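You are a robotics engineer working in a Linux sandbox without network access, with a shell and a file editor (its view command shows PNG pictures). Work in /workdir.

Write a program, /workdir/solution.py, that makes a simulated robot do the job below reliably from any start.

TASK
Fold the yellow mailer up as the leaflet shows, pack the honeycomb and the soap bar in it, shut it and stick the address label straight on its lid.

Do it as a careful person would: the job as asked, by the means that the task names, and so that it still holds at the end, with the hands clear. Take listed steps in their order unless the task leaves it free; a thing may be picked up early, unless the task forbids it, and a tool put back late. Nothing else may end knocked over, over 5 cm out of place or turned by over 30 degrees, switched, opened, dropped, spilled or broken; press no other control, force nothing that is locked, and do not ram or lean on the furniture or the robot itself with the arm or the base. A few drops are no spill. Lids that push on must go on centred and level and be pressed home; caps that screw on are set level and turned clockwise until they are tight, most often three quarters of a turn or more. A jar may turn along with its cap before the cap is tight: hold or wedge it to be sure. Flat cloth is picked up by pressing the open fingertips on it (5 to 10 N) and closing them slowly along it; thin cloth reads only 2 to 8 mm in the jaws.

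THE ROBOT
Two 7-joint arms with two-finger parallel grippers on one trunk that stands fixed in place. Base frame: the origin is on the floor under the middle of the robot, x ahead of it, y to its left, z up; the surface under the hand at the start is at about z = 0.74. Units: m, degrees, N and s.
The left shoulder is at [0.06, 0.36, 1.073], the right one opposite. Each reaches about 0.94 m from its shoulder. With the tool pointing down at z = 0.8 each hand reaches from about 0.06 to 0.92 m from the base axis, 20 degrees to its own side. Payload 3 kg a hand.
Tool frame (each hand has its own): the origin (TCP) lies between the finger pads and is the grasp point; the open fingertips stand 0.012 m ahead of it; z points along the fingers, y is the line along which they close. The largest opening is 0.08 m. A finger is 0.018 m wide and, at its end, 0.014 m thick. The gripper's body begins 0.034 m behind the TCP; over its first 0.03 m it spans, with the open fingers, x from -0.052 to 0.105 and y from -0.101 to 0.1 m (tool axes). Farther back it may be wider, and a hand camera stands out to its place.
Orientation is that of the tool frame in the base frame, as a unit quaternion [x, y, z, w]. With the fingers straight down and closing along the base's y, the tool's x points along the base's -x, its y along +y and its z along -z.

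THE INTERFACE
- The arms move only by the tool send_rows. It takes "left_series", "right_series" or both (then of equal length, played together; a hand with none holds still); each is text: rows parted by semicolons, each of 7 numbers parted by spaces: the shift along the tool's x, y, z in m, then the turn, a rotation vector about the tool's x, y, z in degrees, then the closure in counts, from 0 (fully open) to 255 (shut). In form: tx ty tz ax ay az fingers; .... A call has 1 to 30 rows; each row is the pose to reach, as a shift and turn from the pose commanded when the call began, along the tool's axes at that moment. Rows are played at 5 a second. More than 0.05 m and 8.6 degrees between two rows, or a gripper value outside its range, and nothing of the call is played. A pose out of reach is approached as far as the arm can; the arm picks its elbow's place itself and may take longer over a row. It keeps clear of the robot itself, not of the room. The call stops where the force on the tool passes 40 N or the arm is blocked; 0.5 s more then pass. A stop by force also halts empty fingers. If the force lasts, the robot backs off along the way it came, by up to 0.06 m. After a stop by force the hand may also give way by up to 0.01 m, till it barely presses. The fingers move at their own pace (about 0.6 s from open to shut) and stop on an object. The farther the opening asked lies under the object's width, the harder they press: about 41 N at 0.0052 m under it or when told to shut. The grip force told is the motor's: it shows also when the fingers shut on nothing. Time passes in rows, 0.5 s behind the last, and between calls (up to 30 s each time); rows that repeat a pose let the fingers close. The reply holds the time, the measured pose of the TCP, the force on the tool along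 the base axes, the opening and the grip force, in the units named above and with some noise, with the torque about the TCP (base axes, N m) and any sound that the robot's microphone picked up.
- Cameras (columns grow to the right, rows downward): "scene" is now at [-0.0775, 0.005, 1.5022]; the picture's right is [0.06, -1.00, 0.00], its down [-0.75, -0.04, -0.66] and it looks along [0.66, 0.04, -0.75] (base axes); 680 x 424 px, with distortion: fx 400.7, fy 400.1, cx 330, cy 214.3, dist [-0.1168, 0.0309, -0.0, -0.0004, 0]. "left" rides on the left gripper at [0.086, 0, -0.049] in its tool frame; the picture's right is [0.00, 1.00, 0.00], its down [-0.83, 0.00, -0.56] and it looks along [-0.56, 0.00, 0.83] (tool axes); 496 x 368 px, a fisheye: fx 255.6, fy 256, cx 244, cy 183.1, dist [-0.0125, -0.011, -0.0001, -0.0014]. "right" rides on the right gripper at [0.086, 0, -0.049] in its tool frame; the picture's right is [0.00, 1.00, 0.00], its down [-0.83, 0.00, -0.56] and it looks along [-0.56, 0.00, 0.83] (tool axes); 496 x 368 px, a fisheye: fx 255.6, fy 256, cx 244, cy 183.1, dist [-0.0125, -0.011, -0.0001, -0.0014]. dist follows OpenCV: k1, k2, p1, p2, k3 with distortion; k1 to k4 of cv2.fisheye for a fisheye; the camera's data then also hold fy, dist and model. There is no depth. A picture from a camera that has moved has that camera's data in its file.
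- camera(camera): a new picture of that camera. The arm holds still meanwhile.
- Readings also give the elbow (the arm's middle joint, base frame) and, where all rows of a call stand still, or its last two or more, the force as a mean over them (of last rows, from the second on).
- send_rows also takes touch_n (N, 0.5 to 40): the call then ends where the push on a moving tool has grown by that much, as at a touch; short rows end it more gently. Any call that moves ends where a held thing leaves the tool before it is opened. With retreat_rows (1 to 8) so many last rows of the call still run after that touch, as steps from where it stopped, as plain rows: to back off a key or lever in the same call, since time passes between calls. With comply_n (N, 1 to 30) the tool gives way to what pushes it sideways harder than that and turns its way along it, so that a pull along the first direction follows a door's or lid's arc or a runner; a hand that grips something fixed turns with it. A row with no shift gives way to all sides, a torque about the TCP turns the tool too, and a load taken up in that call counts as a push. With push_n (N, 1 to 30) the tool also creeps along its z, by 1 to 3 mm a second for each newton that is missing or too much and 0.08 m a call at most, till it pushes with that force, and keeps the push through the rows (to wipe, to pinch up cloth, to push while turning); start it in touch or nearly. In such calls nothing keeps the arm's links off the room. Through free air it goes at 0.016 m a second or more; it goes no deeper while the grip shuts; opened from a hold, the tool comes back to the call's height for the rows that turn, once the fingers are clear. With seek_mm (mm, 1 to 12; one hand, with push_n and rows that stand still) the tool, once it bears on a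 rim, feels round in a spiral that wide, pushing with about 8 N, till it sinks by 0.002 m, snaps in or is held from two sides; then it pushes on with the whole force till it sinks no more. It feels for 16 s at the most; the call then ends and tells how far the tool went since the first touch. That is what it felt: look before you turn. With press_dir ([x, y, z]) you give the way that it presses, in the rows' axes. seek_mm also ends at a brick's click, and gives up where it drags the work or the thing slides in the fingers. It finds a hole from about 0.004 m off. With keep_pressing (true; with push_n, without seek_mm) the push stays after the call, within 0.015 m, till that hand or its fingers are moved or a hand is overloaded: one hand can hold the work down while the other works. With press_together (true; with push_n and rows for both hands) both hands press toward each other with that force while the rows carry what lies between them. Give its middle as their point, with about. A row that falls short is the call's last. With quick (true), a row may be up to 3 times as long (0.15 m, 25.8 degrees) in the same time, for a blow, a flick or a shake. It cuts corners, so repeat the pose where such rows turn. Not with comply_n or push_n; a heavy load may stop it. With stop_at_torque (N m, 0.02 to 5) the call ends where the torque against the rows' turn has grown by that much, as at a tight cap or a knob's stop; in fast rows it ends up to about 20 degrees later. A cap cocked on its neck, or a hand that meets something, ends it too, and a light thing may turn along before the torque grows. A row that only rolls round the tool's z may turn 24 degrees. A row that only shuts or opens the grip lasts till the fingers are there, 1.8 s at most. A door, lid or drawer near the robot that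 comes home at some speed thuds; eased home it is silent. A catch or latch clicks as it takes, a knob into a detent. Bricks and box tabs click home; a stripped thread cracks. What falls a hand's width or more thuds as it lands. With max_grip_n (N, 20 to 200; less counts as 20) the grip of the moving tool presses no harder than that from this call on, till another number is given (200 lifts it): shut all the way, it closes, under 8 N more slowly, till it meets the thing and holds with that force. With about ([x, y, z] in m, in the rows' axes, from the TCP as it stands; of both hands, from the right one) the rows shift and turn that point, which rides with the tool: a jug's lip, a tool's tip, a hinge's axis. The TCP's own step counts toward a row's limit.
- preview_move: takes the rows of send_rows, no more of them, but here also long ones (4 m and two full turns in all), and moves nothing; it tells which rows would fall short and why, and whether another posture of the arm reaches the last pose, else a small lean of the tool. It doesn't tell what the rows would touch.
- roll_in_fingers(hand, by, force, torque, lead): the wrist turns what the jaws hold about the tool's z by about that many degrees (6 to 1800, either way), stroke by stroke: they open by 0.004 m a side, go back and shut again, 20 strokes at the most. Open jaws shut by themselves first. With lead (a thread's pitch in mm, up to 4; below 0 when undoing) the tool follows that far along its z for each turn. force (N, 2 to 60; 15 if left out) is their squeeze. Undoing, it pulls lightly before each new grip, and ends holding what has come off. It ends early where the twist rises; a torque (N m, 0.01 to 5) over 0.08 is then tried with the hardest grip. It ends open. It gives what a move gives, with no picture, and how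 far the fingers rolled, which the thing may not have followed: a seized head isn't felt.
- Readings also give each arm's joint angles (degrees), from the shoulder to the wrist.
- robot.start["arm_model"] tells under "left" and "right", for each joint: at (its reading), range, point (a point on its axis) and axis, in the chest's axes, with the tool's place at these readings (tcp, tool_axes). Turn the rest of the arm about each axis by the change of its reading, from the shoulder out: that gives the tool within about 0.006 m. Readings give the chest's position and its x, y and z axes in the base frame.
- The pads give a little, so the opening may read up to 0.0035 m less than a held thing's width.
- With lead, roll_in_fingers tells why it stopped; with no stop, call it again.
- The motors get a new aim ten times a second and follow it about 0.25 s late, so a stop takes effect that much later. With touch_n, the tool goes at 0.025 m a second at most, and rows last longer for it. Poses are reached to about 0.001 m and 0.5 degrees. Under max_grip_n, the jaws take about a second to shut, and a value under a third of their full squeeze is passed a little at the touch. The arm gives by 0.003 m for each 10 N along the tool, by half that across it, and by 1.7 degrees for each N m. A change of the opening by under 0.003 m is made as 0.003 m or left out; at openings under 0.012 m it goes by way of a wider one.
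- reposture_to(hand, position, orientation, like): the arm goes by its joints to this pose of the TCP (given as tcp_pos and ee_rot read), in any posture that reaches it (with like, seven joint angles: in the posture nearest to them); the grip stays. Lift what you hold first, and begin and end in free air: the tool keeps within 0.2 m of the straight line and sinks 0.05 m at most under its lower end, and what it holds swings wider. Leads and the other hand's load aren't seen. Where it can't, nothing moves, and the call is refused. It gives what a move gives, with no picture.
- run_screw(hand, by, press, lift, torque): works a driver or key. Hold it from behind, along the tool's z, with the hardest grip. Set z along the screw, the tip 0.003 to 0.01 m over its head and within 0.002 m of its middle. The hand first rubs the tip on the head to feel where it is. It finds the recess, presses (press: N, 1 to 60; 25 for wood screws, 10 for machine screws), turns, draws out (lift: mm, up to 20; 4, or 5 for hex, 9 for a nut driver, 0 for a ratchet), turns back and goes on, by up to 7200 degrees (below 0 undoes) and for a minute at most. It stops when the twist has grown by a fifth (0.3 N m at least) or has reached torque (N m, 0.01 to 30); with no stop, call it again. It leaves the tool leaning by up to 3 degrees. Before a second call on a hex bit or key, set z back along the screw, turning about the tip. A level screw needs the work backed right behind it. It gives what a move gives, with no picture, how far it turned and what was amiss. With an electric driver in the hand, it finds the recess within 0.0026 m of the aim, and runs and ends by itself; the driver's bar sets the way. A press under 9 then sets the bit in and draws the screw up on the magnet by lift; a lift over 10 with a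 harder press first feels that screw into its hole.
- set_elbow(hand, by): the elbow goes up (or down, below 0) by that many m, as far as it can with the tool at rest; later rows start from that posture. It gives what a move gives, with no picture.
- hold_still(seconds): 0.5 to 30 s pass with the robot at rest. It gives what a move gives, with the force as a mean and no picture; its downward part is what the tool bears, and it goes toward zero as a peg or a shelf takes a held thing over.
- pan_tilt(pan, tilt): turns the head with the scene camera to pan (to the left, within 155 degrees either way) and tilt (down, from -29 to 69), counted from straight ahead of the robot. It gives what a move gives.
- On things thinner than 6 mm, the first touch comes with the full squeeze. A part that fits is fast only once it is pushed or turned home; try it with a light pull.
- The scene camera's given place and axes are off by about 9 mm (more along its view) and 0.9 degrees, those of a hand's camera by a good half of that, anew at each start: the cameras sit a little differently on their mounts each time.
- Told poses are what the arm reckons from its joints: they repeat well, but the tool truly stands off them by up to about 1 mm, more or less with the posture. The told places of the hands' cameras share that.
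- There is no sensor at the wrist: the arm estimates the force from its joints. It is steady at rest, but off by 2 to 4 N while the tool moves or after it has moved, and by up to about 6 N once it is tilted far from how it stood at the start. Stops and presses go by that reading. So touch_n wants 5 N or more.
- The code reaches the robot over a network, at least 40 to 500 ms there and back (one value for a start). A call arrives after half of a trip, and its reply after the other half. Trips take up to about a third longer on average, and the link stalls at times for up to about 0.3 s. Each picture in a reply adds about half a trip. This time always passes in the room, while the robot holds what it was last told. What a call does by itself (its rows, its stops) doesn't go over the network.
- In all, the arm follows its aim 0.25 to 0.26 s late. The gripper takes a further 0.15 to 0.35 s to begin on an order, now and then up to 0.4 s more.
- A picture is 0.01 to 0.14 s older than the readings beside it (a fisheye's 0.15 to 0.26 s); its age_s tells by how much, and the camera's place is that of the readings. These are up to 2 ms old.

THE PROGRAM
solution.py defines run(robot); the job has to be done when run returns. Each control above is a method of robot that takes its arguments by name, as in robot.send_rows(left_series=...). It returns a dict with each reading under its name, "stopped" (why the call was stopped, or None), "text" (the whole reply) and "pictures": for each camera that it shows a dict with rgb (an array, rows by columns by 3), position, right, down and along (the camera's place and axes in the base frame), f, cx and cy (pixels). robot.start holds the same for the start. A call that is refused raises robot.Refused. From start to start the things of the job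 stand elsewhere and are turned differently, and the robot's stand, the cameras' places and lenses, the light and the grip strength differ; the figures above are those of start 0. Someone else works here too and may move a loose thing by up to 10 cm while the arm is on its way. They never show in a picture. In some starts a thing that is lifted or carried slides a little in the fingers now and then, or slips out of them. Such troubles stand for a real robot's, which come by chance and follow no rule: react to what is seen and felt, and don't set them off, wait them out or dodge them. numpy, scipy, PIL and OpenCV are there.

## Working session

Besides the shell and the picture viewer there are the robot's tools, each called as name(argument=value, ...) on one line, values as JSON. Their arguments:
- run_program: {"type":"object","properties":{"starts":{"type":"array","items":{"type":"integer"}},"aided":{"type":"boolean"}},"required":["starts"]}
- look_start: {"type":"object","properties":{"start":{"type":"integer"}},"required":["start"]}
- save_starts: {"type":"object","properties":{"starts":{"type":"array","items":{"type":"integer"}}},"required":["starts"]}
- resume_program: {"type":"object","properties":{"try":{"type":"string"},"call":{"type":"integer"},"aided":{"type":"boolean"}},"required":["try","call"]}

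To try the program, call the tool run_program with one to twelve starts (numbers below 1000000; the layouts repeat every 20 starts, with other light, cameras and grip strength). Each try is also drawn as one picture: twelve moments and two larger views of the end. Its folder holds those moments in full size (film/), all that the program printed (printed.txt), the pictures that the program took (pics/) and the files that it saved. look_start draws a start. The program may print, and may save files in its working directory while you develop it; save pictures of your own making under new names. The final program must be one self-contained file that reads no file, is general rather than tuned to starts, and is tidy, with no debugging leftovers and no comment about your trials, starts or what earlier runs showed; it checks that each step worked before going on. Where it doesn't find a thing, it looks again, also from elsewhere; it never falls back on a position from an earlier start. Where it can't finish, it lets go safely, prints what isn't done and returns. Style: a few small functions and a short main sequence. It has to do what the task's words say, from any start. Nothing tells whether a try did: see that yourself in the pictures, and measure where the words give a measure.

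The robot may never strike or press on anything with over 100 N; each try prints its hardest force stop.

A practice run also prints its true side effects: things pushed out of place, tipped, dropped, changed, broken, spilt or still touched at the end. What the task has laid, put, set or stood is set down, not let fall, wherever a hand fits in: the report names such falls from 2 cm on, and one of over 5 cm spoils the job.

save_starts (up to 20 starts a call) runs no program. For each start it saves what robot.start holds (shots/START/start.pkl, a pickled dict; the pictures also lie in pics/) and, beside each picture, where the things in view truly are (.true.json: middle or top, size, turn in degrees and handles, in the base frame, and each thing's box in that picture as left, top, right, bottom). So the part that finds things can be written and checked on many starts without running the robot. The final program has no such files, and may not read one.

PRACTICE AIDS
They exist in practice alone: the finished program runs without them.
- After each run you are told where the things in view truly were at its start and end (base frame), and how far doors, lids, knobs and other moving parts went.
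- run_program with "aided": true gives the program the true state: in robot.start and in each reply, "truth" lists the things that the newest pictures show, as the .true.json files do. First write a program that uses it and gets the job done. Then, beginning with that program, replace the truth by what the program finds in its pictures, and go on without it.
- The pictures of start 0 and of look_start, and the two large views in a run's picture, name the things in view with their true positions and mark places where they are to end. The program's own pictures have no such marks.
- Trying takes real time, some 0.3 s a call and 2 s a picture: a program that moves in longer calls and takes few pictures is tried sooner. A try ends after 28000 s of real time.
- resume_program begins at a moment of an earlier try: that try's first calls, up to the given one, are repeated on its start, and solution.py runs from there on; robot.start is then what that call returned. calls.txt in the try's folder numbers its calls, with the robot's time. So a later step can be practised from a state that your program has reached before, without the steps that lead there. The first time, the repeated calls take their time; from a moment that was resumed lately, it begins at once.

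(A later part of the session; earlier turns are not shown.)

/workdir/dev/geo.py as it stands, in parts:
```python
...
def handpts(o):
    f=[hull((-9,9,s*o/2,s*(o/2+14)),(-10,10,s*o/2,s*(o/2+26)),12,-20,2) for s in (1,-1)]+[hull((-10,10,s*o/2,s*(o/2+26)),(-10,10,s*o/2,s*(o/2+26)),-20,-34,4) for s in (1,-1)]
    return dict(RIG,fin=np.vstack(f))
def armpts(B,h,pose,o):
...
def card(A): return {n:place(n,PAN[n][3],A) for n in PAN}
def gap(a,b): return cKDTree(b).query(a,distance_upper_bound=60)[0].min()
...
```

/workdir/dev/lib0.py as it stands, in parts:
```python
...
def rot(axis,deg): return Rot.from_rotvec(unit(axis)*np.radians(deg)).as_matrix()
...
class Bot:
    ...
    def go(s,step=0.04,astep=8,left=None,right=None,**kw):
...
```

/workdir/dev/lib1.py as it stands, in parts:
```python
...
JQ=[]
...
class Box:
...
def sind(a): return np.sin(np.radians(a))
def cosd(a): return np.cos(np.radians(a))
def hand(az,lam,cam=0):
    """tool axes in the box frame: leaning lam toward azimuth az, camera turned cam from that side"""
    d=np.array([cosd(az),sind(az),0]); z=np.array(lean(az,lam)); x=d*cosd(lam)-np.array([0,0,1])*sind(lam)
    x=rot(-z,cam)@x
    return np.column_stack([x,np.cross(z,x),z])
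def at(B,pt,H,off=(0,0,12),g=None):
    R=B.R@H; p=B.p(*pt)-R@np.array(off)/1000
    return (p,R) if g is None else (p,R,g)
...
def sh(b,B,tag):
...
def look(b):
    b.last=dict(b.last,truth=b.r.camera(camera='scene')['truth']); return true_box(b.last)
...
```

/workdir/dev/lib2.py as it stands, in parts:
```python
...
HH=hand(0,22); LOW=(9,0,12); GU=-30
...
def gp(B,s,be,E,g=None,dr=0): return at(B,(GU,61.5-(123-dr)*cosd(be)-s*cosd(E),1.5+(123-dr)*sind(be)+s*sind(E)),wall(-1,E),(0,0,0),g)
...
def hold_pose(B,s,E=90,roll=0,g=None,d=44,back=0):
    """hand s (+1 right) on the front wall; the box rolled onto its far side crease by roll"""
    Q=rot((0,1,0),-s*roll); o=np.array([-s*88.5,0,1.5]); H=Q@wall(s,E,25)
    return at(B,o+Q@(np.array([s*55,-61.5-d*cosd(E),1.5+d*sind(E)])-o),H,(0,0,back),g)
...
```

```bash
cd /workdir && cat dev/geo.py dev/g3.py dev/vis0.py; cat shots/0/pics/000_scene.true.json | head -100
```

```text
"""offline clearance model; lengths mm, box frame"""
import pickle, numpy as np, cv2
from scipy.spatial import cKDTree
from scipy.optimize import least_squares
exec(open('/workdir/dev/lib0.py').read()); exec(open('/workdir/dev/lib1.py').read())
AM=pickle.load(open('/workdir/shots/0/start.pkl','rb'))['arm_model']
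CH=np.array([0,0,1.073])
def joints(h):
    m=AM[h]; return [{k:m[k][i] for k in ('at','range','point','axis')} for i in range(7)]
def fk(h,q):
    R=np.eye(3); t=np.zeros(3); T=[]
    for j,a in zip(joints(h),q):
        ax=R@np.array(j['axis']); pt=R@np.array(j['point'])+t
        Q=rot(ax,a-j['at']); R=Q@R; t=Q@(t-pt)+pt; T.append((pt+CH,ax))
    m=AM[h]; return R@np.array(m['tcp'])+t+CH, R@np.array(m['tool_axes']).T, T
SW={'left':42,'right':48}
def swivel(h,T):
    S=T[1][0].copy(); S=T[0][0]+T[0][1]*((T[1][0]-T[0][0])@T[0][1])
    t=np.linalg.lstsq(np.c_[T[4][1],-T[5][1]],T[5][0]-T[4][0],rcond=None)[0]; W=T[4][0]+T[4][1]*t[0]
    d=unit(W-S); n=T[3][1]; out=unit(np.cross([0,0,1],d))*(1 if h=='left' else -1); up=unit(np.array([0,0,1])-d*d[2])
    e=unit(np.cross(n,d)); e=e*np.sign(e@(T[3][0]-S-n*(n@(T[3][0]-S))))
    return np.degrees(np.arctan2(e@out,e@up))
def ik(h,p,R,q0=None):
    J=joints(h); lo=np.array([j['range'][0] for j in J]); hi=np.array([j['range'][1] for j in J])
    def f(q):
        a,A,T=fk(h,q); return np.r_[(a-p)*1000,Rot.from_matrix(A@R.T).as_rotvec(degrees=True)*3,(swivel(h,T)-SW[h])*0.05]
    best=None
    for s0 in ([q0] if q0 is not None else [np.array([-30,55,60,125,-50,60,a]) for a in (-60,30,-150)]):
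        s=least_squares(f,np.clip(s0,lo+4,hi-4),bounds=(lo+3,hi-3),max_nfev=60)
        if best is None or s.cost<best.cost: best=s
        if s.cost<0.01: break
    return best.x,np.linalg.norm(best.fun[:6])
def hull(lo,hi,z0,z1,d=5):
    """surface points of a frustum with rectangles lo=(x0,x1,y0,y1) at z0 and hi at z1"""
    P=[]; n=max(2,int(abs(z1-z0)/d)+1)
    for i,t in enumerate(np.linspace(0,1,n)):
        x0,x1,y0,y1=np.array(lo)*(1-t)+np.array(hi)*t
        X,Y=np.meshgrid(np.linspace(x0,x1,max(2,int(abs(x1-x0)/d)+1)),np.linspace(y0,y1,max(2,int(abs(y1-y0)/d)+1)))
        m=np.ones(X.shape,bool)
        if 0<i<n-1: m[1:-1,1:-1]=False
        P.append(np.c_[X[m],Y[m],np.full(m.sum(),z0+(z1-z0)*t)])
    return np.vstack(P)
def cyl(a,b,r,d=8):
    a,b=np.array(a,float),np.array(b,float); F=frame(b-a,np.array([.31,.57,.76])); P=[]
    for t in np.linspace(0,1,max(2,int(np.linalg.norm(b-a)/d))):
        for rr in ([r] if 0<t<1 else np.arange(r,1,-d)):
            th=np.linspace(0,6.283,max(4,int(6.283*rr/d))); P.append(a+(b-a)*t+rr*(np.outer(np.cos(th),F[:,0])+np.outer(np.sin(th),F[:,1])))
    return np.vstack(P)
RIG={'body':hull((-18,18,-100,100),(-28,28,-100,100),-34,-100),'conn':hull((-52,-28,-14,14),(-52,-28,-14,14),-42,-80),
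     'cam':np.vstack([hull((75,105,-12,12),(75,105,-12,12),-45,-80),cyl((25,0,-90),(90,0,-75),7,5)]),
     'l7':np.vstack([cyl((0,0,-100),(0,0,-160),44),cyl((0,40,-125),(0,90,-125),20)])}
def handpts(o):
    f=[hull((-9,9,s*o/2,s*(o/2+14)),(-10,10,s*o/2,s*(o/2+26)),12,-20,2) for s in (1,-1)]+[hull((-10,10,s*o/2,s*(o/2+26)),(-10,10,s*o/2,s*(o/2+26)),-20,-34,4) for s in (1,-1)]
    return dict(RIG,fin=np.vstack(f))
def armpts(B,h,pose,o):
    p,R=pose[:2]; q,err=ik(h,p,R); _,_,T=fk(h,q)
    out={k:(p*1000+v@R.T) for k,v in handpts(o).items()}
    def meet(a,b):
        s=np.linalg.lstsq(np.c_[a[1],-b[1]],b[0]-a[0],rcond=None)[0]; return (a[0]+a[1]*s[0])*1000
    W=meet(T[4],T[5]); a6=T[5][1]; a5=T[4][1]; z=R[:,2]; top=p*1000-207*z
    a6=a6*SG[h]; a5=a5*np.sign(a5@(W-T[3][0]*1000))
    out['l6']=np.vstack([cyl(W-45*a6,W+40*a6,48),cyl(top+50*z,top-75*z,44)])
    out['l5']=np.vstack([cyl(W+40*a6,W+125*a6,48),cyl(W+90*a6,W+80*a6-150*a5,32),cyl(W+30*a6-160*a5,W-330*a5,58)])
    return {k:(v-B.o*1000)@B.R for k,v in out.items()},q,err
SG={h:-np.sign(fk(h,[0,0,0,120,0,60,0])[2][5][1][1]) for h in ('left','right')}; SG['right']*=-1
def poly(P,d=2.5):
    P=np.array(P,float); lo,hi=P.min(0),P.max(0); X,Y=np.meshgrid(np.arange(lo[0],hi[0]+.1,d),np.arange(lo[1],hi[1]+.1,d)); G=np.c_[X.ravel(),Y.ravel()]
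    G=G[[cv2.pointPolygonTest(P.astype(np.float32),(float(a),float(b)),False)>=0 for a,b in G]]
    E=np.vstack([np.linspace(a,b,int(np.linalg.norm(b-a)/1.5)+2) for a,b in zip(P,np.roll(P,1,0))]); G=np.vstack([G,E])
    return np.c_[G,np.full(len(G),1.5)]
def rect(u0,u1,v0,v1): return poly([(u0,v0),(u1,v0),(u1,v1),(u0,v1)])
PAN={'base':(None,None,None,rect(-88.5,88.5,-61.5,61.5)),'F':('base',(0,-61.5),(-1,0),rect(-85,85,-123.5,-61.5)),'B':('base',(0,61.5),(1,0),rect(-85,85,61.5,124)),
     'lid':('B',(0,124),(1,0),rect(-77,77,124,244)),'tuck':('lid',(0,244),(1,0),poly([(-72,244),(72,244),(72,287),(60,299),(-60,299),(-72,287)]))}
for s,n,N in ((1,'r','R'),(-1,'l','L')):
    m=lambda P:poly([(s*a,b) for a,b in P])
    PAN[n+'fe']=('F',(s*85,0),(0,-s),m([(85,-65),(142,-65),(142,-105),(117,-119),(85,-120)]))
    PAN[n+'be']=('B',(s*85,0),(0,-s),m([(85,65),(142,65),(142,106),(117,120),(85,121)]))
    PAN[n+'w']=('lid',(s*77,0),(0,-s),m([(77,126),(100,137),(118,157),(131,178),(131,218),(77,236)]))
    PAN[N+'o']=('base',(s*88.5,0),(0,-s),m([(88.5,-62.5),(151.5,-62.5),(151.5,62.5),(88.5,62.5)]))
    PAN[N+'t']=(N+'o',(s*151.5,0),(0,-s),m([(151.5,-59),(158.5,-59),(158.5,59),(151.5,59)]))
    PAN[N+'i']=(N+'t',(s*158.5,0),(0,-s),m([(158.5,-58.5),(219,-56),(219,56),(158.5,58.5)]))
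def place(n,P,A):
    P=np.asarray(P,float)
    while PAN[n][0]:
        par,o,ax,_=PAN[n]; o=np.array([*o,1.5]); P=(P-o)@rot((*ax,0),A.get(n,0)).T+o; n=par
    return P
def card(A): return {n:place(n,PAN[n][3],A) for n in PAN}
def gap(a,b): return cKDTree(b).query(a,distance_upper_bound=60)[0].min()
SHOWQ=False
def report(tag,B,A,left=None,right=None,lim=8,alim=45):
    C=card(A) if A is not None else {}; S={}; s=tag+':'
    for h,x in (('left',left),('right',right)):
        if x is None: continue
        S[h],q,err=armpts(B,h,x[0],x[1])
        if SHOWQ: s+=' %s%s'%(h[0],str(np.round(q).astype(int).tolist()).replace(' ',''))
        if err>2: s+=' %s UNREACH %.0f q%s'%(h[0],err,np.round(q).astype(int).tolist())
        for k,v in S[h].items():
            if v[:,2].min()<lim: s+=' %s.%s/table %.0f'%(h[0],k,v[:,2].min())
            for n,c in C.items():
                g=gap(c,v)-1.5
                if g<lim: s+=' %s.%s/%s %.0f'%(h[0],k,n,g)
    if len(S)==2:
        L=sorted((gap(a,b),k,m) for k,a in S['left'].items() for m,b in S['right'].items())
        s+=' | '+' '.join('%s-%s %.0f'%(k,m,g) for g,k,m in L[:2] if g<alim)
    print(s); return C,S
def draw(C,S,path):
    im=np.full((520,1560,3),255,np.uint8)
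    for i,(ex,ey,oy) in enumerate((((1,0,0),(0,1,0),260),((1,0,0),(0,0,1),480),((0,1,0),(0,0,1),480))):
        ez=np.cross(ex,ey); P=[];K=[]
        for n,c in C.items(): P.append(c); K.append(np.tile((0,170+hash(n)%70,230),(len(c),1)))
        for h in S:
            for k,v in S[h].items(): P.append(v); K.append(np.tile((200,60,0) if h=='left' else (0,0,190),(len(v),1))*(1 if k in('fin','body','l6') else .55))
        P=np.vstack(P);K=np.vstack(K);o=np.argsort(P@ez); P,K=P[o],K[o]
        x=(P@ex*.8+260).astype(int); y=(oy-P@ey*.8).astype(int); m=(x>=0)&(x<519)&(y>=0)&(y<519)
        for dx,dy in((0,0),(1,0),(0,1)): im[y[m]+dy,x[m]+520*i+dx]=K[m]
    cv2.imwrite(path,im)
exec(open('/workdir/dev/geo.py').read()); exec(open('/workdir/dev/lib2.py').read())
B=Box(0.47,0.06,-90)
def tilted(be,A):
    # card in a frame where the back wall lies flat
    Q=rot((1,0,0),-be); o=np.array([0,61.5,1.5]); return {n:(c-o)@Q.T+o for n,c in card(A).items()}
import types
for hv,be in ((200,80),(200,100),(250,80),(250,100)):
    C=tilted(be,{'B':be,'F':60-.6*be}); S,q,e=armpts(B,'right',at(B,(45,hv,3),HH,LOW),0)
    print(hv,be,sorted((round(gap(c,v),0),k,n) for k,v in S.items() for n,c in C.items() if n in('rfe','F','Ro','Ri'))[:2])
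L=(hold_pose(B,-1),3)
for a in (-5,45,90,120,150):
    report('fe%d'%a,B,{'F':90,'B':63,'rfe':max(a,0)},L,(ear_pose(B,1,a,False),0),lim=6,alim=50)
for a,wa,az in ((-8,63,0),(0,75,0),(45,75,0),(90,68,-30),(120,63,-45),(150,63,-50)):
    report('be%d'%a,B,{'F':90,'B':wa,'rfe':82,'rbe':max(a,0)},L,(ear_pose(B,1,a,True,wa,h=36,lam=42,az=az),0),lim=6,alim=50)
for (u,w,o,A) in ((200,35,62,(28,0,0)),(120,100,62,(65,10,10)),(55,100,62,(88,20,20)),(47,66,62,(90,45,45)),(50,50,62,(90,57,57)),(80,22,10,(90,90,90))):
    R=at(B,(u,-5,w),hand(-90,0),(0,-o/2*np.sign(hand(-90,0)[0,1]),12))
    report('roll%d'%u,B,{'F':90,'B':63,'rfe':90,'rbe':90,'Ro':A[0],'Rt':A[1],'Ri':A[2]},L,(R,o),lim=6,alim=50)
SHOWQ=True
for r in (0,35,70): report('tip%d'%r,B,None,(hold_pose(B,-1,82,r),3),(at(B,(460,30,260),hand(0,0)),0))
import numpy as np, cv2, json
from PIL import Image
def load(path):
    d=json.load(open(path+'.json')); d={k:(np.array(v) if isinstance(v,list) else v) for k,v in d.items()}
    d['rgb']=np.array(Image.open(path+'.png').convert('RGB')); return d
def project(pic,P):
    C=(np.asarray(P)-pic['position'])@np.column_stack([pic['right'],pic['down'],pic['along']])
    k=pic['dist']
    if pic['model']=='fisheye':
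        r=np.hypot(C[...,0],C[...,1])+1e-12; th=np.arctan2(r,C[...,2]); t2=th*th
        s=th*(1+t2*(k[0]+t2*(k[1]+t2*(k[2]+t2*k[3]))))/r; x,y=C[...,0]*s,C[...,1]*s
    else:
        x,y=C[...,0]/C[...,2],C[...,1]/C[...,2]; r2=x*x+y*y; g=1+r2*(k[0]+r2*(k[1]+r2*k[4]))
        x,y=x*g+2*k[2]*x*y+k[3]*(r2+2*x*x), y*g+k[2]*(r2+2*y*y)+2*k[3]*x*y
    return np.stack([pic['f']*x+pic['cx'],pic['fy']*y+pic['cy']],-1)
def rectify(pic,o,ex,ey,xr,yr,res):
    xs=np.arange(xr[0],xr[1],res); ys=np.arange(yr[1],yr[0],-res)
    P=np.asarray(o)+xs[None,:,None]*np.asarray(ex)+ys[:,None,None]*np.asarray(ey)
    uv=project(pic,P).astype(np.float32)
    return cv2.remap(pic['rgb'],uv[...,0],uv[...,1],cv2.INTER_CUBIC)
{"time_s": 0.0, "things": [{"name": "yellow mailer", "centre": [0.515, 0.03, 0.741], "size": [0.176, 0.123, 0.003], "yaw": -97.0, "tilt": 0, "foot_top_z": [0.74, 0.743], "box": [296, 206, 380, 258]}, {"name": "honeycomb", "centre": [0.651, 0.3, 0.75], "size": [0.088, 0.055, 0.021], "yaw": 115.0, "tilt": 0, "foot_top_z": [0.74, 0.761], "box": [219, 170, 257, 197]}, {"name": "yellow mailer inside", "top": [0.519, 0.029, 0.743], "size": [0.132, 0.096], "yaw": -97.0}, {"name": "soap bar", "centre": [0.652, 0.439, 0.749], "size": [0.07, 0.045, 0.018], "yaw": 99.0, "tilt": 0, "foot_top_z": [0.74, 0.758], "box": [172, 172, 201, 191]}, {"name": "address label", "centre": [0.5, -0.268, 0.815], "size": [0.1, 0.1, 0.0], "yaw": -104.0, "tilt": 0, "foot_top_z": [0.814, 0.816], "box": [450, 200, 499, 244]}, {"name": "yellow mailer left inner wall", "centre": [0.539, 0.218, 0.741], "handles": [[0.542, 0.241, 0.741]], "moves": "turns", "axis": [0.99, -0.13, 0.0], "pivot": [0.535, 0.187, 0.741], "now": 0.0, "shut_open": [90.0, 0.0], "box": [243, 200, 280, 241]}, {"name": "yellow mailer left wall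 top", "centre": [0.535, 0.184, 0.741], "moves": "turns", "axis": [0.99, -0.13, 0.0], "pivot": [0.534, 0.18, 0.741], "now": 0.0, "shut_open": [90.0, 0.0], "box": [266, 203, 283, 241]}, {"name": "yellow mailer left outer wall", "centre": [0.53, 0.149, 0.741], "moves": "turns", "axis": [0.99, -0.13, 0.0], "pivot": [0.526, 0.118, 0.741], "now": 0.0, "shut_open": [90.0, 0.0], "box": [269, 202, 308, 247]}, {"name": "yellow mailer right front ear", "centre": [0.409, -0.069, 0.741], "handles": [[0.41, -0.092, 0.741]], "moves": "turns", "axis": [-0.99, 0.13, 0.0], "pivot": [0.411, -0.042, 0.741], "now": -0.0, "shut_open": [90.0, 0.0], "box": [368, 259, 397, 283]}, {"name": "yellow mailer left front ear", "centre": [0.438, 0.153, 0.741], "handles": [[0.445, 0.175, 0.741]], "moves": "turns", "axis": [0.99, -0.13, 0.0], "pivot": [0.433, 0.126, 0.741], "now": -0.0, "shut_open": [90.0, 0.0], "box": [267, 244, 297, 269]}, {"name": "yellow mailer right outer wall", "centre": [0.499, -0.089, 0.741], "moves": "turns", "axis": [-0.99, 0.13, 0.0], "pivot": [0.503, -0.058, 0.741], "now": 0.0, "shut_open": [90.0, 0.0], "box": [373, 216, 406, 263]}, {"name": "yellow mailer front wall", "centre": [0.423, 0.042, 0.741], "moves": "turns", "axis": [0.13, 0.99, 0.0], "pivot": [0.454, 0.038, 0.741], "now": 0.0, "shut_open": [90.0, 0.0], "box": [289, 246, 371, 282]}, {"name": "yellow mailer left back ear", "centre": [0.62, 0.13, 0.741], "handles": [[0.619, 0.152, 0.741]], "moves": "turns", "axis": [0.99, -0.13, 0.0], "pivot": [0.619, 0.102, 0.741], "now": 0.0, "shut_open": [90.0, 0.0], "box": [288, 188, 314, 206]}, {"name": "yellow mailer right wall top", "centre": [0.494, -0.124, 0.741], "moves": "turns", "axis": [-0.99, 0.13, 0.0], "pivot": [0.495, -0.12, 0.741], "now": 0.0, "shut_open": [90.0, 0.0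], "box": [402, 221, 408, 262]}, {"name": "yellow mailer right inner wall", "centre": [0.49, -0.158, 0.741], "handles": [[0.487, -0.181, 0.741]], "moves": "turns", "axis": [-0.99, 0.13, 0.0], "pivot": [0.494, -0.127, 0.741], "now": 0.0, "shut_open": [90.0, 0.0], "box": [404, 222, 435, 266]}, {"name": "yellow mailer right back ear", "centre": [0.591, -0.093, 0.741], "handles": [[0.584, -0.115, 0.741]], "moves": "turns", "axis": [-0.99, 0.13, 0.0], "pivot": [0.596, -0.066, 0.741], "now": 0.0, "shut_open": [90.0, 0.0], "box": [378, 198, 404, 219]}]}
```

View /workdir/start0/pics/000_scene.png

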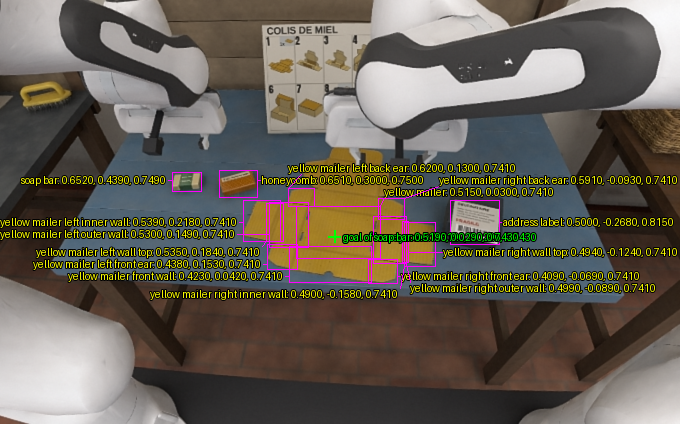

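```bash
cd /workdir && cat runs/031_start0/printed.txt | cut -c1-220; ls runs/031_start0 runs/031_start0/film; ls pics
```

```text
catch W1.2 P8.0 l e[1,-5,-1] F[-1,-13,3] r e[0,4,9] F[3,8,10] F=5 B=8 lid=2 | [0.521, 0.028, 0.756] y-97 t11
lift    l e[0,0,-1] F[0,-1,1] r e[0,4,8] F[5,6,12] F=7 B=5 | [0.52, 0.028, 0.747] y-97 t5
back    l e[-1,1,-1] F[-1,-2,1] r e[0,4,8] F[5,6,11] F=7 B=5 | [0.52, 0.028, 0.747] y-97 t5
under -88 l e[0,1,-1] F[1,-3,2] r e[0,3,8] F[5,5,12] F=7 B=7 | [0.52, 0.028, 0.749] y-97 t7
grip    l e[0,1,-1] F[0,0,3] r e[0,0,2] F[2,1,0] F=44 B=12 Lo=1 | [0.536, 0.026, 0.755] y-97 t12
0.0027 41.0
touch   l e[0,1,0] F[-1,-3,2] r e[0,0,2] F[2,0,0] F=59 B=8 Lo=1 | [0.472, 0.059, 0.742] y-90 t0
      q [-21, 36, 55, 147, -117, 45, 44]
s 35.56477658208092
hold    l e[0,1,0] F[0,-2,4] r e[-1,1,7] F[4,-4,14] F=59 Lo=1 tuck=1 | [0.472, 0.059, 0.742] y-90 t0
      q [-21, 36, 55, 147, -117, 45, 44]
b30     l e[0,-1,-1] F[-1,-8,3] r e[0,2,7] F[3,1,12] F=45 B=25 Lo=1 lid=3 tuck=1 | [0.48, 0.059, 0.773] y-90 t28
      q [-33, 26, 64, 147, -85, 31, 14]
b60     l e[0,0,0] F[2,-7,5] r e[0,2,7] F[3,2,13] F=27 B=58 Lo=1 tuck=1 | [0.503, 0.058, 0.794] y-90 t59
      q [-43, 33, 75, 138, -58, 42, -15]
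b80     l e[0,-1,1] F[0,-8,7] r e[0,2,7] F[3,2,12] F=15 B=78 rfe=-12 Lo=1 tuck=1 | [0.522, 0.059, 0.802] y-90 t78
      q [-40, 40, 73, 127, -49, 54, -27]
b100    l e[0,-1,3] F[-2,-14,13] r e[1,3,7] F[-1,-3,12] F=3 B=97 rfe=-78 tuck=1 | [0.544, 0.059, 0.803] y-90 t97
      q [-34, 48, 69, 114, -44, 65, -34]
      ! the right forearm leant on something, up to 12 N
free    l e[0,1,3] F[-4,-3,9] r e[0,0,0] F[1,0,0] F=3 B=98 rfe=-38 | [0.545, 0.058, 0.802] y-90 t98
      q [-34, 48, 69, 113, -44, 65, -34]
      ! the right forearm leant on something, up to 13 N
b115    l e[0,3,5] F[-1,-1,13] r e[0,0,0] F[1,0,0] F=-6 B=113 rfe=-38 | [0.561, 0.058, 0.798] y-90 t113
      q [-28, 53, 65, 101, -41, 73, -39]
b130    l e[0,2,2] F[1,0,7] r e[0,0,0] F[1,0,1] F=-18 B=130 rfe=-38 lid=0 tuck=1 | [0.571, 0.058, 0.789] y-89 t130
      q [-21, 60, 60, 88, -38, 80, -44]
b145    l e[-1,5,8] F[0,4,15] r e[0,0,0] F[0,0,1] F=-27 B=139 rfe=-38 lbe=-1 Lo=-3 lid=8 tuck=1 | [0.583, 0.059, 0.784] y-89 t146
      q [-14, 67, 57, 72, -36, 90, -48]
b155    l e[0,2,3] F[0,-1,11] r e[0,0,0] F[0,0,2] F=-45 B=140 rfe=-38 lbe=-5 Lo=-2 lid=29 tuck=1 | [0.582, 0.058, 0.784] y-89 t169
      q [-9, 72, 54, 61, -35, 95, -52]
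back    l e[1,1,0] F[-1,1,5] r e[0,0,0] F[1,0,0] B=93 rfe=-38 Lo=-1 Ro=-1 lid=9 | [0.52, 0.058, 0.803] y-89 t93
      q [-39, 42, 72, 124, -47, 56, -28]
down    l e[0,1,0] F[0,-1,5] r e[0,0,0] F[2,-1,0] F=54 B=63 rfe=-10 | [0.471, 0.058, 0.742] y-90 t1
      q [-18, 35, 54, 148, -121, 48, 50]
up      l e[0,1,-1] F[-1,-3,2] r e[0,0,0] F[2,-1,0] F=89 B=64 rfe=-25 lid=9 | [0.472, 0.059, 0.742] y-90 t0
      q [-29, 42, 57, 140, -71, 36, -4]
end     l e[0,1,-1] F[-1,-3,2] r e[0,0,0] F[2,-1,0] F=89 B=64 rfe=-25 lid=9 | [0.472, 0.059, 0.742] y-90 t0
      q [-29, 42, 57, 140, -71, 36, -4]
runs/031_start0:
calls.txt
film
film.png
pics
printed.txt
solution.py

runs/031_start0/film:
00_0s.png
01_9s.png
02_15s.png
03_27s.png
04_37s.png
05_49s.png
06_54s.png
07_66s.png
08_79s.png
09_92s.png
10_98s.png
11_99s.png
```

```bash
cd /workdir
cat > dev/g5.py <<'E'
exec(open('/workdir/dev/geo.py').read()); exec(open('/workdir/dev/lib2.py').read())
import itertools
B=Box(0.47,0.06,-90)
HP=handpts(0)
def earpt(s,a,back,wa,r,h,t=0):
    x=85+r*cosd(a)+t*sind(a); n=r*sind(a)-t*cosd(a)
    v=61.5+h*cosd(wa)-n*sind(wa); w=1.5+h*sind(wa)+n*cosd(wa)
    return np.array([s*x,v if back else -v,w])
def tip_for(s,a,back,wa,r,h,H):
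    p=earpt(s,a,back,wa,r,h); n=earpt(s,a,back,wa,r,h,1)-p
    c=np.array([[x,y,0] for x in(-9,9) for y in(-14,14)])@H.T
    return p+n*(1.5-(c@n).min())
for a,wa in ((-6,63),(20,68),(50,72),(85,68),(115,63)):
    C=card({'F':65,'B':wa,'rfe':55,'rbe':max(a,0)}); T=cKDTree(np.vstack([c for n,c in C.items() if n!='rbe'])); E=cKDTree(C['rbe']); res=[]
    for az,lam,cam in itertools.product((-60,-40,-20,0,20,40),(20,30,40,50),(0,-30,30,180)):
        H=hand(az,lam,cam); t=tip_for(1,a,True,wa,44,38,H); g=[]
        for k in ('body','conn','cam','fin'):
            P=t+(HP[k]-[0,0,12])@H.T; g.append(min(T.query(P,distance_upper_bound=40)[0].min(),P[:,2].min()))
            if k!='fin': g[-1]=min(g[-1],E.query(P,distance_upper_bound=40)[0].min())
        res.append((round(min(g)),az,lam,cam))
    print(a,sorted(res)[::-1][:7],'cam0:',[r for r in sorted(res)[::-1] if r[3]==0][:5])
E
python3 dev/g5.py
```

```text
-6 [(17, -60, 50, 180), (16, 20, 40, 180), (13, -20, 50, 180), (12, 40, 40, 180), (12, 20, 50, 180), (12, -40, 30, 30), (11, 40, 50, 180)] cam0: [(4, -60, 40, 0), (3, -20, 40, 0), (3, -40, 40, 0), (1, 40, 30, 0), (1, 20, 40, 0)]
20 [(25, 20, 50, 180), (22, 0, 50, 180), (21, 40, 50, 180), (21, 0, 40, 180), (20, 20, 40, 180), (17, 0, 30, 180), (16, -20, 50, 180)] cam0: [(13, -20, 40, 0), (12, 20, 40, 0), (12, 0, 40, 0), (12, -40, 40, 0), (12, -60, 40, 0)]
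50 [(28, 0, 50, 180), (25, -40, 40, -30), (25, -60, 30, 0), (21, -20, 30, 180), (21, -20, 30, 0), (20, 0, 40, 180), (20, 0, 40, 0)] cam0: [(25, -60, 30, 0), (21, -20, 30, 0), (20, 0, 40, 0), (20, -20, 40, 0), (20, -60, 40, 0)]
85 [(33, -20, 40, -30), (32, -20, 30, -30), (32, -60, 20, 0), (29, -40, 30, 180), (29, -40, 30, 0), (29, -40, 20, -30), (28, -20, 20, -30)] cam0: [(32, -60, 20, 0), (29, -40, 30, 0), (28, -60, 30, 0), (27, -60, 40, 0), (25, -40, 20, 0)]
115 [(24, -20, 30, -30), (23, -40, 40, 0), (22, -40, 20, -30), (21, -60, 20, 180), (21, -60, 20, 0), (20, -20, 20, -30), (20, -60, 30, 180)] cam0: [(23, -40, 40, 0), (21, -60, 20, 0), (15, -40, 30, 0), (10, -40, 50, 0), (8, -40, 20, 0)]
```

```bash
cd /workdir && python3 - <<'E'
src=open('dev/g5.py').read().split('for a,wa in')[0]
exec(src)
for r,h in ((50,32),(50,38),(48,42)):
  for a,wa in ((-6,63),):
    C=card({'F':65,'B':wa,'rfe':55,'rbe':max(a,0)}); T=cKDTree(np.vstack([c for n,c in C.items() if n!='rbe'])); E=cKDTree(C['rbe']); res=[]
    for az,lam,cam in itertools.product((-80,-60,-40,-20,0,20),(25,30,35,40,45),(-60,-40,-20,0,20,40,60)):
        H=hand(az,lam,cam); t=tip_for(1,a,True,wa,r,h,H); g=[]
        for k in ('body','conn','cam','fin'):
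            P=t+(HP[k]-[0,0,12])@H.T; g.append(min(T.query(P,distance_upper_bound=40)[0].min(),P[:,2].min()))
            if k!='fin': g[-1]=min(g[-1],E.query(P,distance_upper_bound=40)[0].min())
        res.append((round(min(g)),az,lam,cam))
    print(r,h,sorted(res)[::-1][:12])
E
```

```text
50 32 [(14, -40, 35, -40), (12, 0, 30, 20), (12, 0, 30, -60), (12, -40, 35, 40), (12, -40, 30, 40), (11, 20, 30, -60), (11, -20, 30, 20), (11, -20, 30, -60), (10, -20, 35, 40), (10, -40, 30, -40), (10, -60, 35, -20), (10, -80, 35, 20)]
50 38 [(14, -40, 35, 40), (13, 20, 35, 20), (13, 0, 35, 20), (13, -20, 35, 20), (13, -40, 40, -40), (12, -40, 35, 20), (12, -40, 35, -40), (12, -80, 35, 40), (12, -80, 35, 0), (11, -20, 40, -40), (11, -40, 40, 40), (11, -40, 30, 40)]
48 42 [(14, -80, 35, 40), (13, -40, 40, 40), (13, -40, 40, -40), (13, -40, 35, 20), (12, -20, 35, 20), (12, -40, 35, 40), (12, -80, 35, 0), (11, 0, 35, 20), (11, -20, 40, 40), (11, -20, 35, -60), (11, -60, 35, 20), (10, 20, 35, 20)]
```

```bash
cd /workdir && cat > dev/lib3.py <<'E'
def mir(s,az,lam,cam=0): return hand(az if s>0 else 180-az,lam,cam*s)
def earpt(s,a,back,wa,r,h,t=0):
    x=85+r*cosd(a)+t*sind(a); n=r*sind(a)-t*cosd(a)
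    v=61.5+h*cosd(wa)-n*sind(wa); w=1.5+h*sind(wa)+n*cosd(wa)
    return np.array([s*x,v if back else -v,w])
def ear_tip(B,s,a,back,wa,r,h,H,dw=0):
    p=earpt(s,a,back,wa,r,h); n=earpt(s,a,back,wa,r,h,1)-p
    c=np.array([[x,y,0] for x in(-9,9) for y in(-14,14)])@H.T
    return at(B,p+n*(1.5-(c@n).min())+[0,0,dw],H,g=255)
def swing_back(b,B,s,top=135):
    def EE(x): return 60+x*.4
    b.go(step=0.01,left=[gp(B,s,x,EE(x),dr=3) for x in range(5,76,5)]); sh(b,B,'b75')
    b.go(right=[at(B,(45,255,30),HH,LOW),at(B,(200,230,100),HH,LOW),at(B,(330,100,220),HH,LOW)]); sh(b,B,'free')
    b.go(step=0.01,left=[gp(B,s,x,EE(x),dr=4) for x in range(80,top+1,5)]); sh(b,B,'top')
    b.go(step=0.01,left=[gp(B,s,x,EE(x),dr=1) for x in range(top-5,84,-5)]+[gp(B,s,x,56+x*.42) for x in range(80,-1,-5)]); sh(b,B,'down')
E
cat > dev/e17.py <<'E'
def run(robot):
    b=Bot(robot); b.grip['left']=255
    B=Box(0.47,0.06,-90); s=35.6; JQ[:]=[]
    b.go(left=[gp(B,s,0,60)],right=[at(B,(45,200,20),HH,LOW),at(B,(45,255,20),HH,LOW),at(B,(45,255,10),HH,LOW)])
    b.go(step=0.004,right=[at(B,(45,255,-4),HH,LOW)]); sh(b,B,'hold')
    swing_back(b,B,s)
    JQ[:]=['left']
    b.go(left=[gp(B,s,0,x) for x in range(60,126,5)]); sh(b,B,'F125')
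    b.go(left=[gp(B,s,0,x) for x in range(120,64,-5)]); sh(b,B,'F65')
    b.go(left=[gp(B,s,0,65,190)]*4); sh(b,B,'open')
    b.go(step=0.01,left=[hold_pose(B,-1,65,0,190)]); sh(b,B,'slid')
    b.go(left=[hold_pose(B,-1,65,0,255)]*3); sh(b,B,'shut')
    b.r.camera(camera='left')
    look(b); sh(b,B,'end')
E
cat dev/lib0.py dev/lib1.py dev/lib2.py dev/lib3.py dev/e17.py > solution.py; sed -n 40,50p runs/031_start0/calls.txt | cut -c1-150
```

```text
40 54.5 s send_rows
41 55.3 s send_rows
42 56.1 s send_rows
43 57.0 s send_rows
44 58.5 s send_rows
45 60.1 s send_rows
46 63.2 s send_rows
47 66.2 s send_rows
48 68.6 s send_rows
49 70.8 s send_rows
50 73.9 s send_rows
```

resume_program(try="031_start0", call=45, aided=true)

```text
start 0: the program ran to its end; ended at 104 s after 17 calls; force stops 0; side effects: hp box front is still touched; picture: runs/032_start0/film.png
truly, at the start (base frame, m): yellow mailer middle [0.515, 0.03, 0.741], turned -97.0 degrees; honeycomb middle [0.651, 0.3, 0.75], turned 115.0 degrees; yellow mailer inside top [0.519, 0.029, 0.743], turned -97.0 degrees; soap bar middle [0.652, 0.439, 0.749], turned 99.0 degrees; address label middle [0.5, -0.268, 0.815], turned -104.0 degrees; yellow mailer left inner wall middle [0.539, 0.218, 0.741], turned to 0.0 degrees (shut 90.0, open 0.0); yellow mailer left wall top middle [0.535, 0.184, 0.741], turned to 0.0 degrees (shut 90.0, open 0.0); yellow mailer left outer wall middle [0.53, 0.149, 0.741], turned to 0.0 degrees (shut 90.0, open 0.0); yellow mailer right front ear middle [0.409, -0.069, 0.741], turned to -0.0 degrees (shut 90.0, open 0.0); yellow mailer left front ear middle [0.438, 0.153, 0.741], turned to -0.0 degrees (shut 90.0, open 0.0); yellow mailer right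 outer wall middle [0.499, -0.089, 0.741], turned to 0.0 degrees (shut 90.0, open 0.0); yellow mailer front wall middle [0.423, 0.042, 0.741], turned to 0.0 degrees (shut 90.0, open 0.0); yellow mailer left back ear middle [0.62, 0.13, 0.741], turned to 0.0 degrees (shut 90.0, open 0.0); yellow mailer right wall top middle [0.494, -0.124, 0.741], turned to 0.0 degrees (shut 90.0, open 0.0); yellow mailer right inner wall middle [0.49, -0.158, 0.741], turned to 0.0 degrees (shut 90.0, open 0.0); yellow mailer right back ear middle [0.591, -0.093, 0.741], turned to 0.0 degrees (shut 90.0, open 0.0)
truly, at the end (base frame, m): yellow mailer middle [0.47, 0.059, 0.742], turned -90.0 degrees; honeycomb middle [0.684, 0.324, 0.75], turned 143.0 degrees; yellow mailer inside top [0.474, 0.059, 0.743], turned -90.0 degrees; soap bar middle [0.652, 0.439, 0.749], turned 99.0 degrees; address label middle [0.5, -0.268, 0.815], turned -104.0 degrees; yellow mailer front wall middle [0.395, 0.059, 0.77], turned to 65.0 degrees (shut 90.0, open 0.0); yellow mailer left front ear middle [0.395, 0.171, 0.769], turned to -0.0 degrees (shut 90.0, open 0.0); yellow mailer left outer wall middle [0.469, 0.179, 0.742], turned to 0.3 degrees (shut 90.0, open 0.0); yellow mailer left wall top middle [0.469, 0.214, 0.742], turned to -0.2 degrees (shut 90.0, open 0.0); yellow mailer left inner wall middle [0.469, 0.248, 0.742], turned to -0.3 degrees (shut 90.0, open 0.0); yellow mailer right front ear middle [0.396, -0.054, 0.769], turned to -0.0 degrees (shut 90.0, open 0.0); yellow mailer left back ear middle [0.558, 0.172, 0.755], turned to 0.3 degrees (shut 90.0, open 0.0); yellow mailer back wall middle [0.56, 0.06, 0.755], turned to 26.0 degrees (shut 90.0, open 0.0); label feeder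 middle [0.532, -0.276, 0.777], turned -104.0 degrees; yellow mailer right outer wall middle [0.471, -0.061, 0.742], turned to 0.1 degrees (shut 90.0, open 0.0); yellow mailer right wall top middle [0.471, -0.096, 0.742], turned to -0.0 degrees (shut 90.0, open 0.0)
truly, parts that move: yellow mailer left inner wall turns from 90 (shut) to 0 (open) degrees: 0 at the start, -2.3 to 0 on the way, -0.3 at the end; yellow mailer left wall top turns from 90 (shut) to 0 (open) degrees: 0 at the start, -2.6 to 0 on the way, -0.2 at the end; yellow mailer left outer wall turns from 90 (shut) to 0 (open) degrees: 0 at the start, 0 to 0.7 on the way, 0.3 at the end; yellow mailer right front ear turns from 90 (shut) to 0 (open) degrees: -0 at the start, -0 to -0 on the way, -0 at the end; yellow mailer left front ear turns from 90 (shut) to 0 (open) degrees: -0 at the start, -0 to -0 on the way, -0 at the end; yellow mailer right outer wall turns from 90 (shut) to 0 (open) degrees: 0 at the start, 0 to 0.2 on the way, 0.1 at the end; yellow mailer front wall turns from 90 (shut) to 0 (open) degrees: 0 at the start, 0 to 125 on the way, 65 at the end; yellow mailer left back ear turns from 90 (shut) to 0 (open) degrees: 0 at the start, 0 to 0.3 on the way, 0.3 at the end
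hold    l e[0,0,0] F[1,2,2] r e[0,0,7] F[8,-10,25] F=58 B=2 Lo=1 lid=-3 tuck=1 | [0.471, 0.059, 0.742] y-90 t1
b75     l e[0,-1,2] F[0,-7,5] r e[-1,1,7] F[6,-6,24] F=18 B=74 Lo=1 | [0.516, 0.059, 0.801] y-90 t74
free    l e[0,1,-1] F[-1,-1,0] r e[1,1,-7] F[2,-2,1] F=37 B=47 Lo=1 | [0.539, 0.059, 0.808] y-90 t53
top     l e[1,0,0] F[1,-3,6] r e[1,1,-7] F[0,0,0] F=71 B=43 Lt=-2 Li=-2 | [0.661, 0.058, 0.784] y-90 t43
down    l e[0,0,0] F[0,-1,2] r e[1,1,-7] F[2,-2,0] F=56 B=27 Lo=1 | [0.47, 0.058, 0.742] y-90 t0
F125    l e[1,-1,0] F[0,-2,2] r e[1,1,-7] F[2,-1,1] F=125 B=27 | [0.47, 0.058, 0.742] y-90 t0
      q [-31, 62, 60, 119, -38, 67, -34]
F65     l e[0,0,0] F[-1,1,2] r e[1,1,-7] F[2,0,1] F=66 B=27 | [0.47, 0.059, 0.742] y-89 t0
      q [-19, 33, 51, 146, -110, 37, 39]
open    l e[0,0,0] F[-2,0,2] r e[1,1,-7] F[2,0,1] F=63 B=27 | [0.47, 0.059, 0.742] y-89 t0
      q [-19, 33, 51, 146, -111, 37, 39]
slid    l e[1,0,0] F[0,0,2] r e[1,1,-7] F[2,0,0] F=63 B=27 | [0.47, 0.059, 0.742] y-89 t0
      q [-41, 44, 56, 147, -155, 22, 57]
shut    l e[1,0,0] F[1,-1,2] r e[1,1,-7] F[2,0,1] F=65 B=26 | [0.47, 0.059, 0.742] y-90 t0
      q [-41, 44, 56, 147, -155, 22, 57]
end     l e[1,0,0] F[1,-1,2] r e[1,1,-7] F[2,0,1] F=65 B=26 | [0.47, 0.059, 0.742] y-90 t0
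      q [-41, 44, 56, 147, -155, 22, 57]
```

```bash
cd /workdir && cat > dev/g6.py <<'E'
exec(open('/workdir/dev/geo.py').read()); exec(open('/workdir/dev/lib2.py').read())
B=Box(0.47,0.06,-90)
def tilted(be,A):
    Q=rot((1,0,0),-be); o=np.array([0,61.5,1.5]); return {n:(c-o)@Q.T+o for n,c in card(A).items()}
for (hu,hv,az,lam) in ((45,200,0,22),(45,255,0,22),(60,255,0,35),(60,255,30,30),(60,230,45,30),(60,255,60,30),(110,200,0,35),(110,200,30,35),(120,95,0,45)):
    S,q,e=armpts(B,'right',at(B,(hu,hv,3),hand(az,lam),LOW),0); out=[]
    for be in (80,100,110):
        C=tilted(be,{'B':be,'F':60-.6*be})
        out.append(sorted((int(gap(c,v)) if gap(c,v)<99 else 99,k,n) for k,v in S.items() for n,c in C.items() if n in('rfe','F','Ro','Ri'))[0])
    print(hu,hv,az,lam,round(e),np.round(q).astype(int).tolist(),out)
E
python3 dev/g6.py
```

```text
45 200 0 22 0 [-12, 71, 50, 89, -46, 35, -43] [(1, 'l5', 'F'), (1, 'l5', 'rfe'), (0, 'body', 'F')]
45 255 0 22 0 [-7, 75, 49, 73, -39, 42, -52] [(36, 'l5', 'F'), (1, 'l5', 'F'), (1, 'l5', 'rfe')]
60 255 0 35 0 [-12, 75, 48, 80, -21, 31, -68] [(53, 'l5', 'rfe'), (14, 'l5', 'rfe'), (6, 'l5', 'rfe')]
60 255 30 30 0 [-4, 79, 48, 59, -21, 60, -95] [(99, 'body', 'F'), (99, 'body', 'F'), (57, 'l5', 'F')]
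60 230 45 30 0 [-3, 79, 48, 58, -22, 68, -106] [(99, 'body', 'F'), (99, 'body', 'F'), (59, 'l5', 'F')]
60 255 60 30 12 [15, 86, 29, 27, -6, 85, -127] [(99, 'body', 'F'), (99, 'body', 'F'), (99, 'body', 'F')]
110 200 0 35 0 [-24, 69, 50, 100, -27, 24, -66] [(25, 'l5', 'rfe'), (18, 'body', 'Ro'), (0, 'body', 'Ro')]
110 200 30 35 0 [-19, 71, 50, 85, -18, 50, -97] [(99, 'body', 'F'), (43, 'body', 'Ri'), (26, 'body', 'Ri')]
120 95 0 45 0 [-31, 62, 52, 125, 6, 7, -96] [(0, 'body', 'Ri'), (0, 'body', 'Ri'), (0, 'body', 'Ri')]
```

View /workdir/runs/032_start0/film.png

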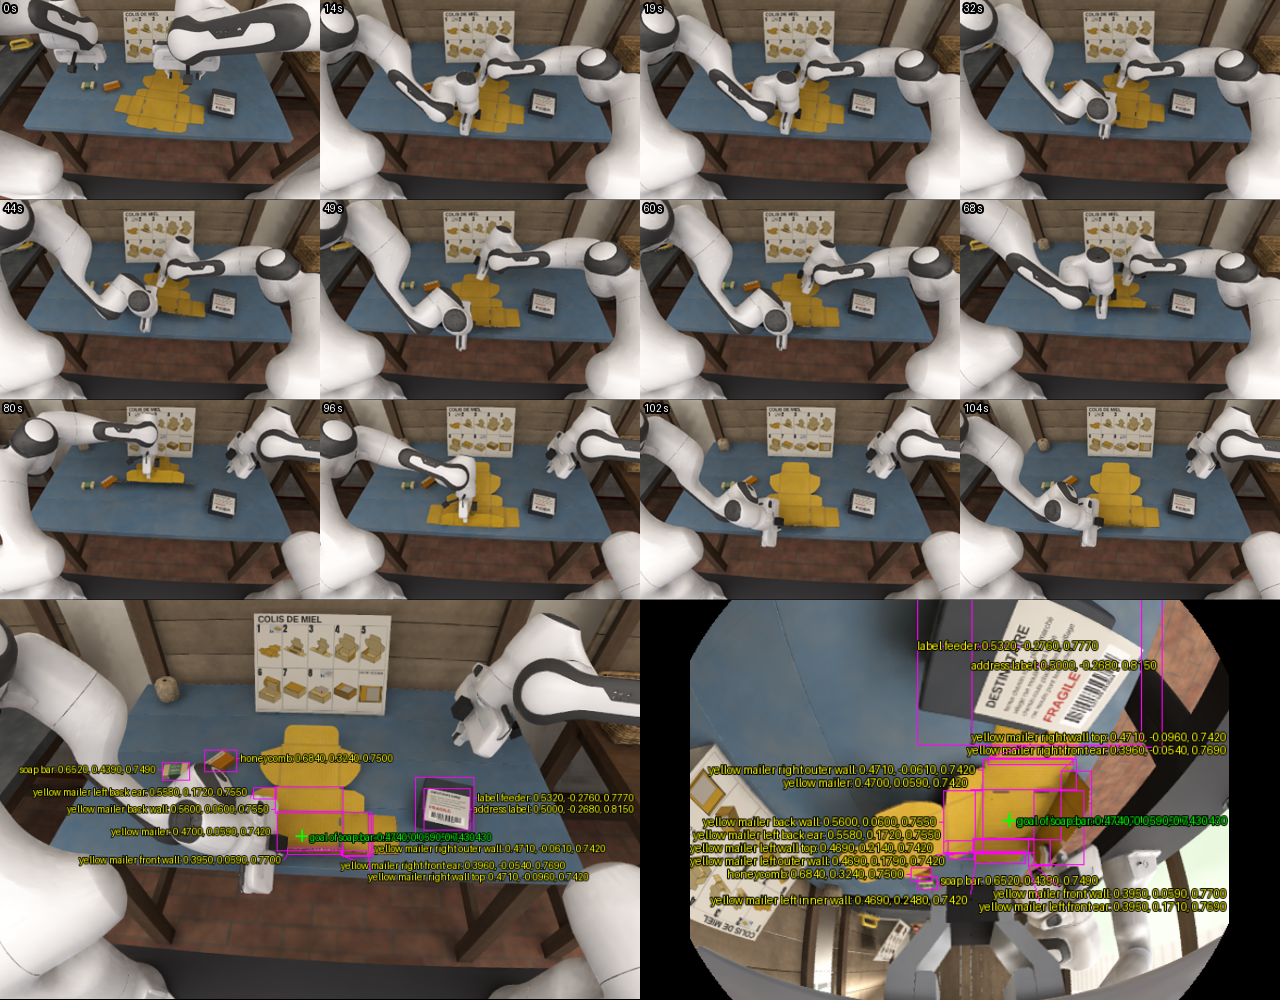

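```bash
cd /workdir && python3 - <<'E'
s=open('dev/lib3.py').read()
i=s.index('def swing_back')
s=s[:i]+'''H2=hand(45,30)
def swing_back(b,B,s,top=135):
    def EE(x): return 60+x*.4
    b.go(step=0.01,left=[gp(B,s,x,EE(x),dr=3) for x in range(5,106,5)]); sh(b,B,'b105')
    b.go(right=[at(B,(55,210,30),H2,LOW),at(B,(200,210,100),H2,LOW),at(B,(330,100,220),HH,LOW)]); sh(b,B,'free')
    b.go(step=0.01,left=[gp(B,s,x,EE(x),dr=4) for x in range(110,top+1,5)]); sh(b,B,'top')
    b.go(step=0.01,left=[gp(B,s,x,EE(x),dr=1) for x in range(top-5,84,-5)]+[gp(B,s,x,56+x*.42) for x in range(80,-1,-5)]); sh(b,B,'down')
'''
open('dev/lib3.py','w').write(s)
s=open('dev/e17.py').read()
s=s.replace("at(B,(45,255,20),HH,LOW),at(B,(45,255,10),HH,LOW)","at(B,(55,210,25),H2,LOW),at(B,(55,210,10),H2,LOW)").replace("at(B,(45,255,-4),HH,LOW)","at(B,(55,210,-3),H2,LOW)")
open('dev/e17.py','w').write(s)
E
cat dev/lib0.py dev/lib1.py dev/lib2.py dev/lib3.py dev/e17.py > solution.py
```

```text
(no output)
```

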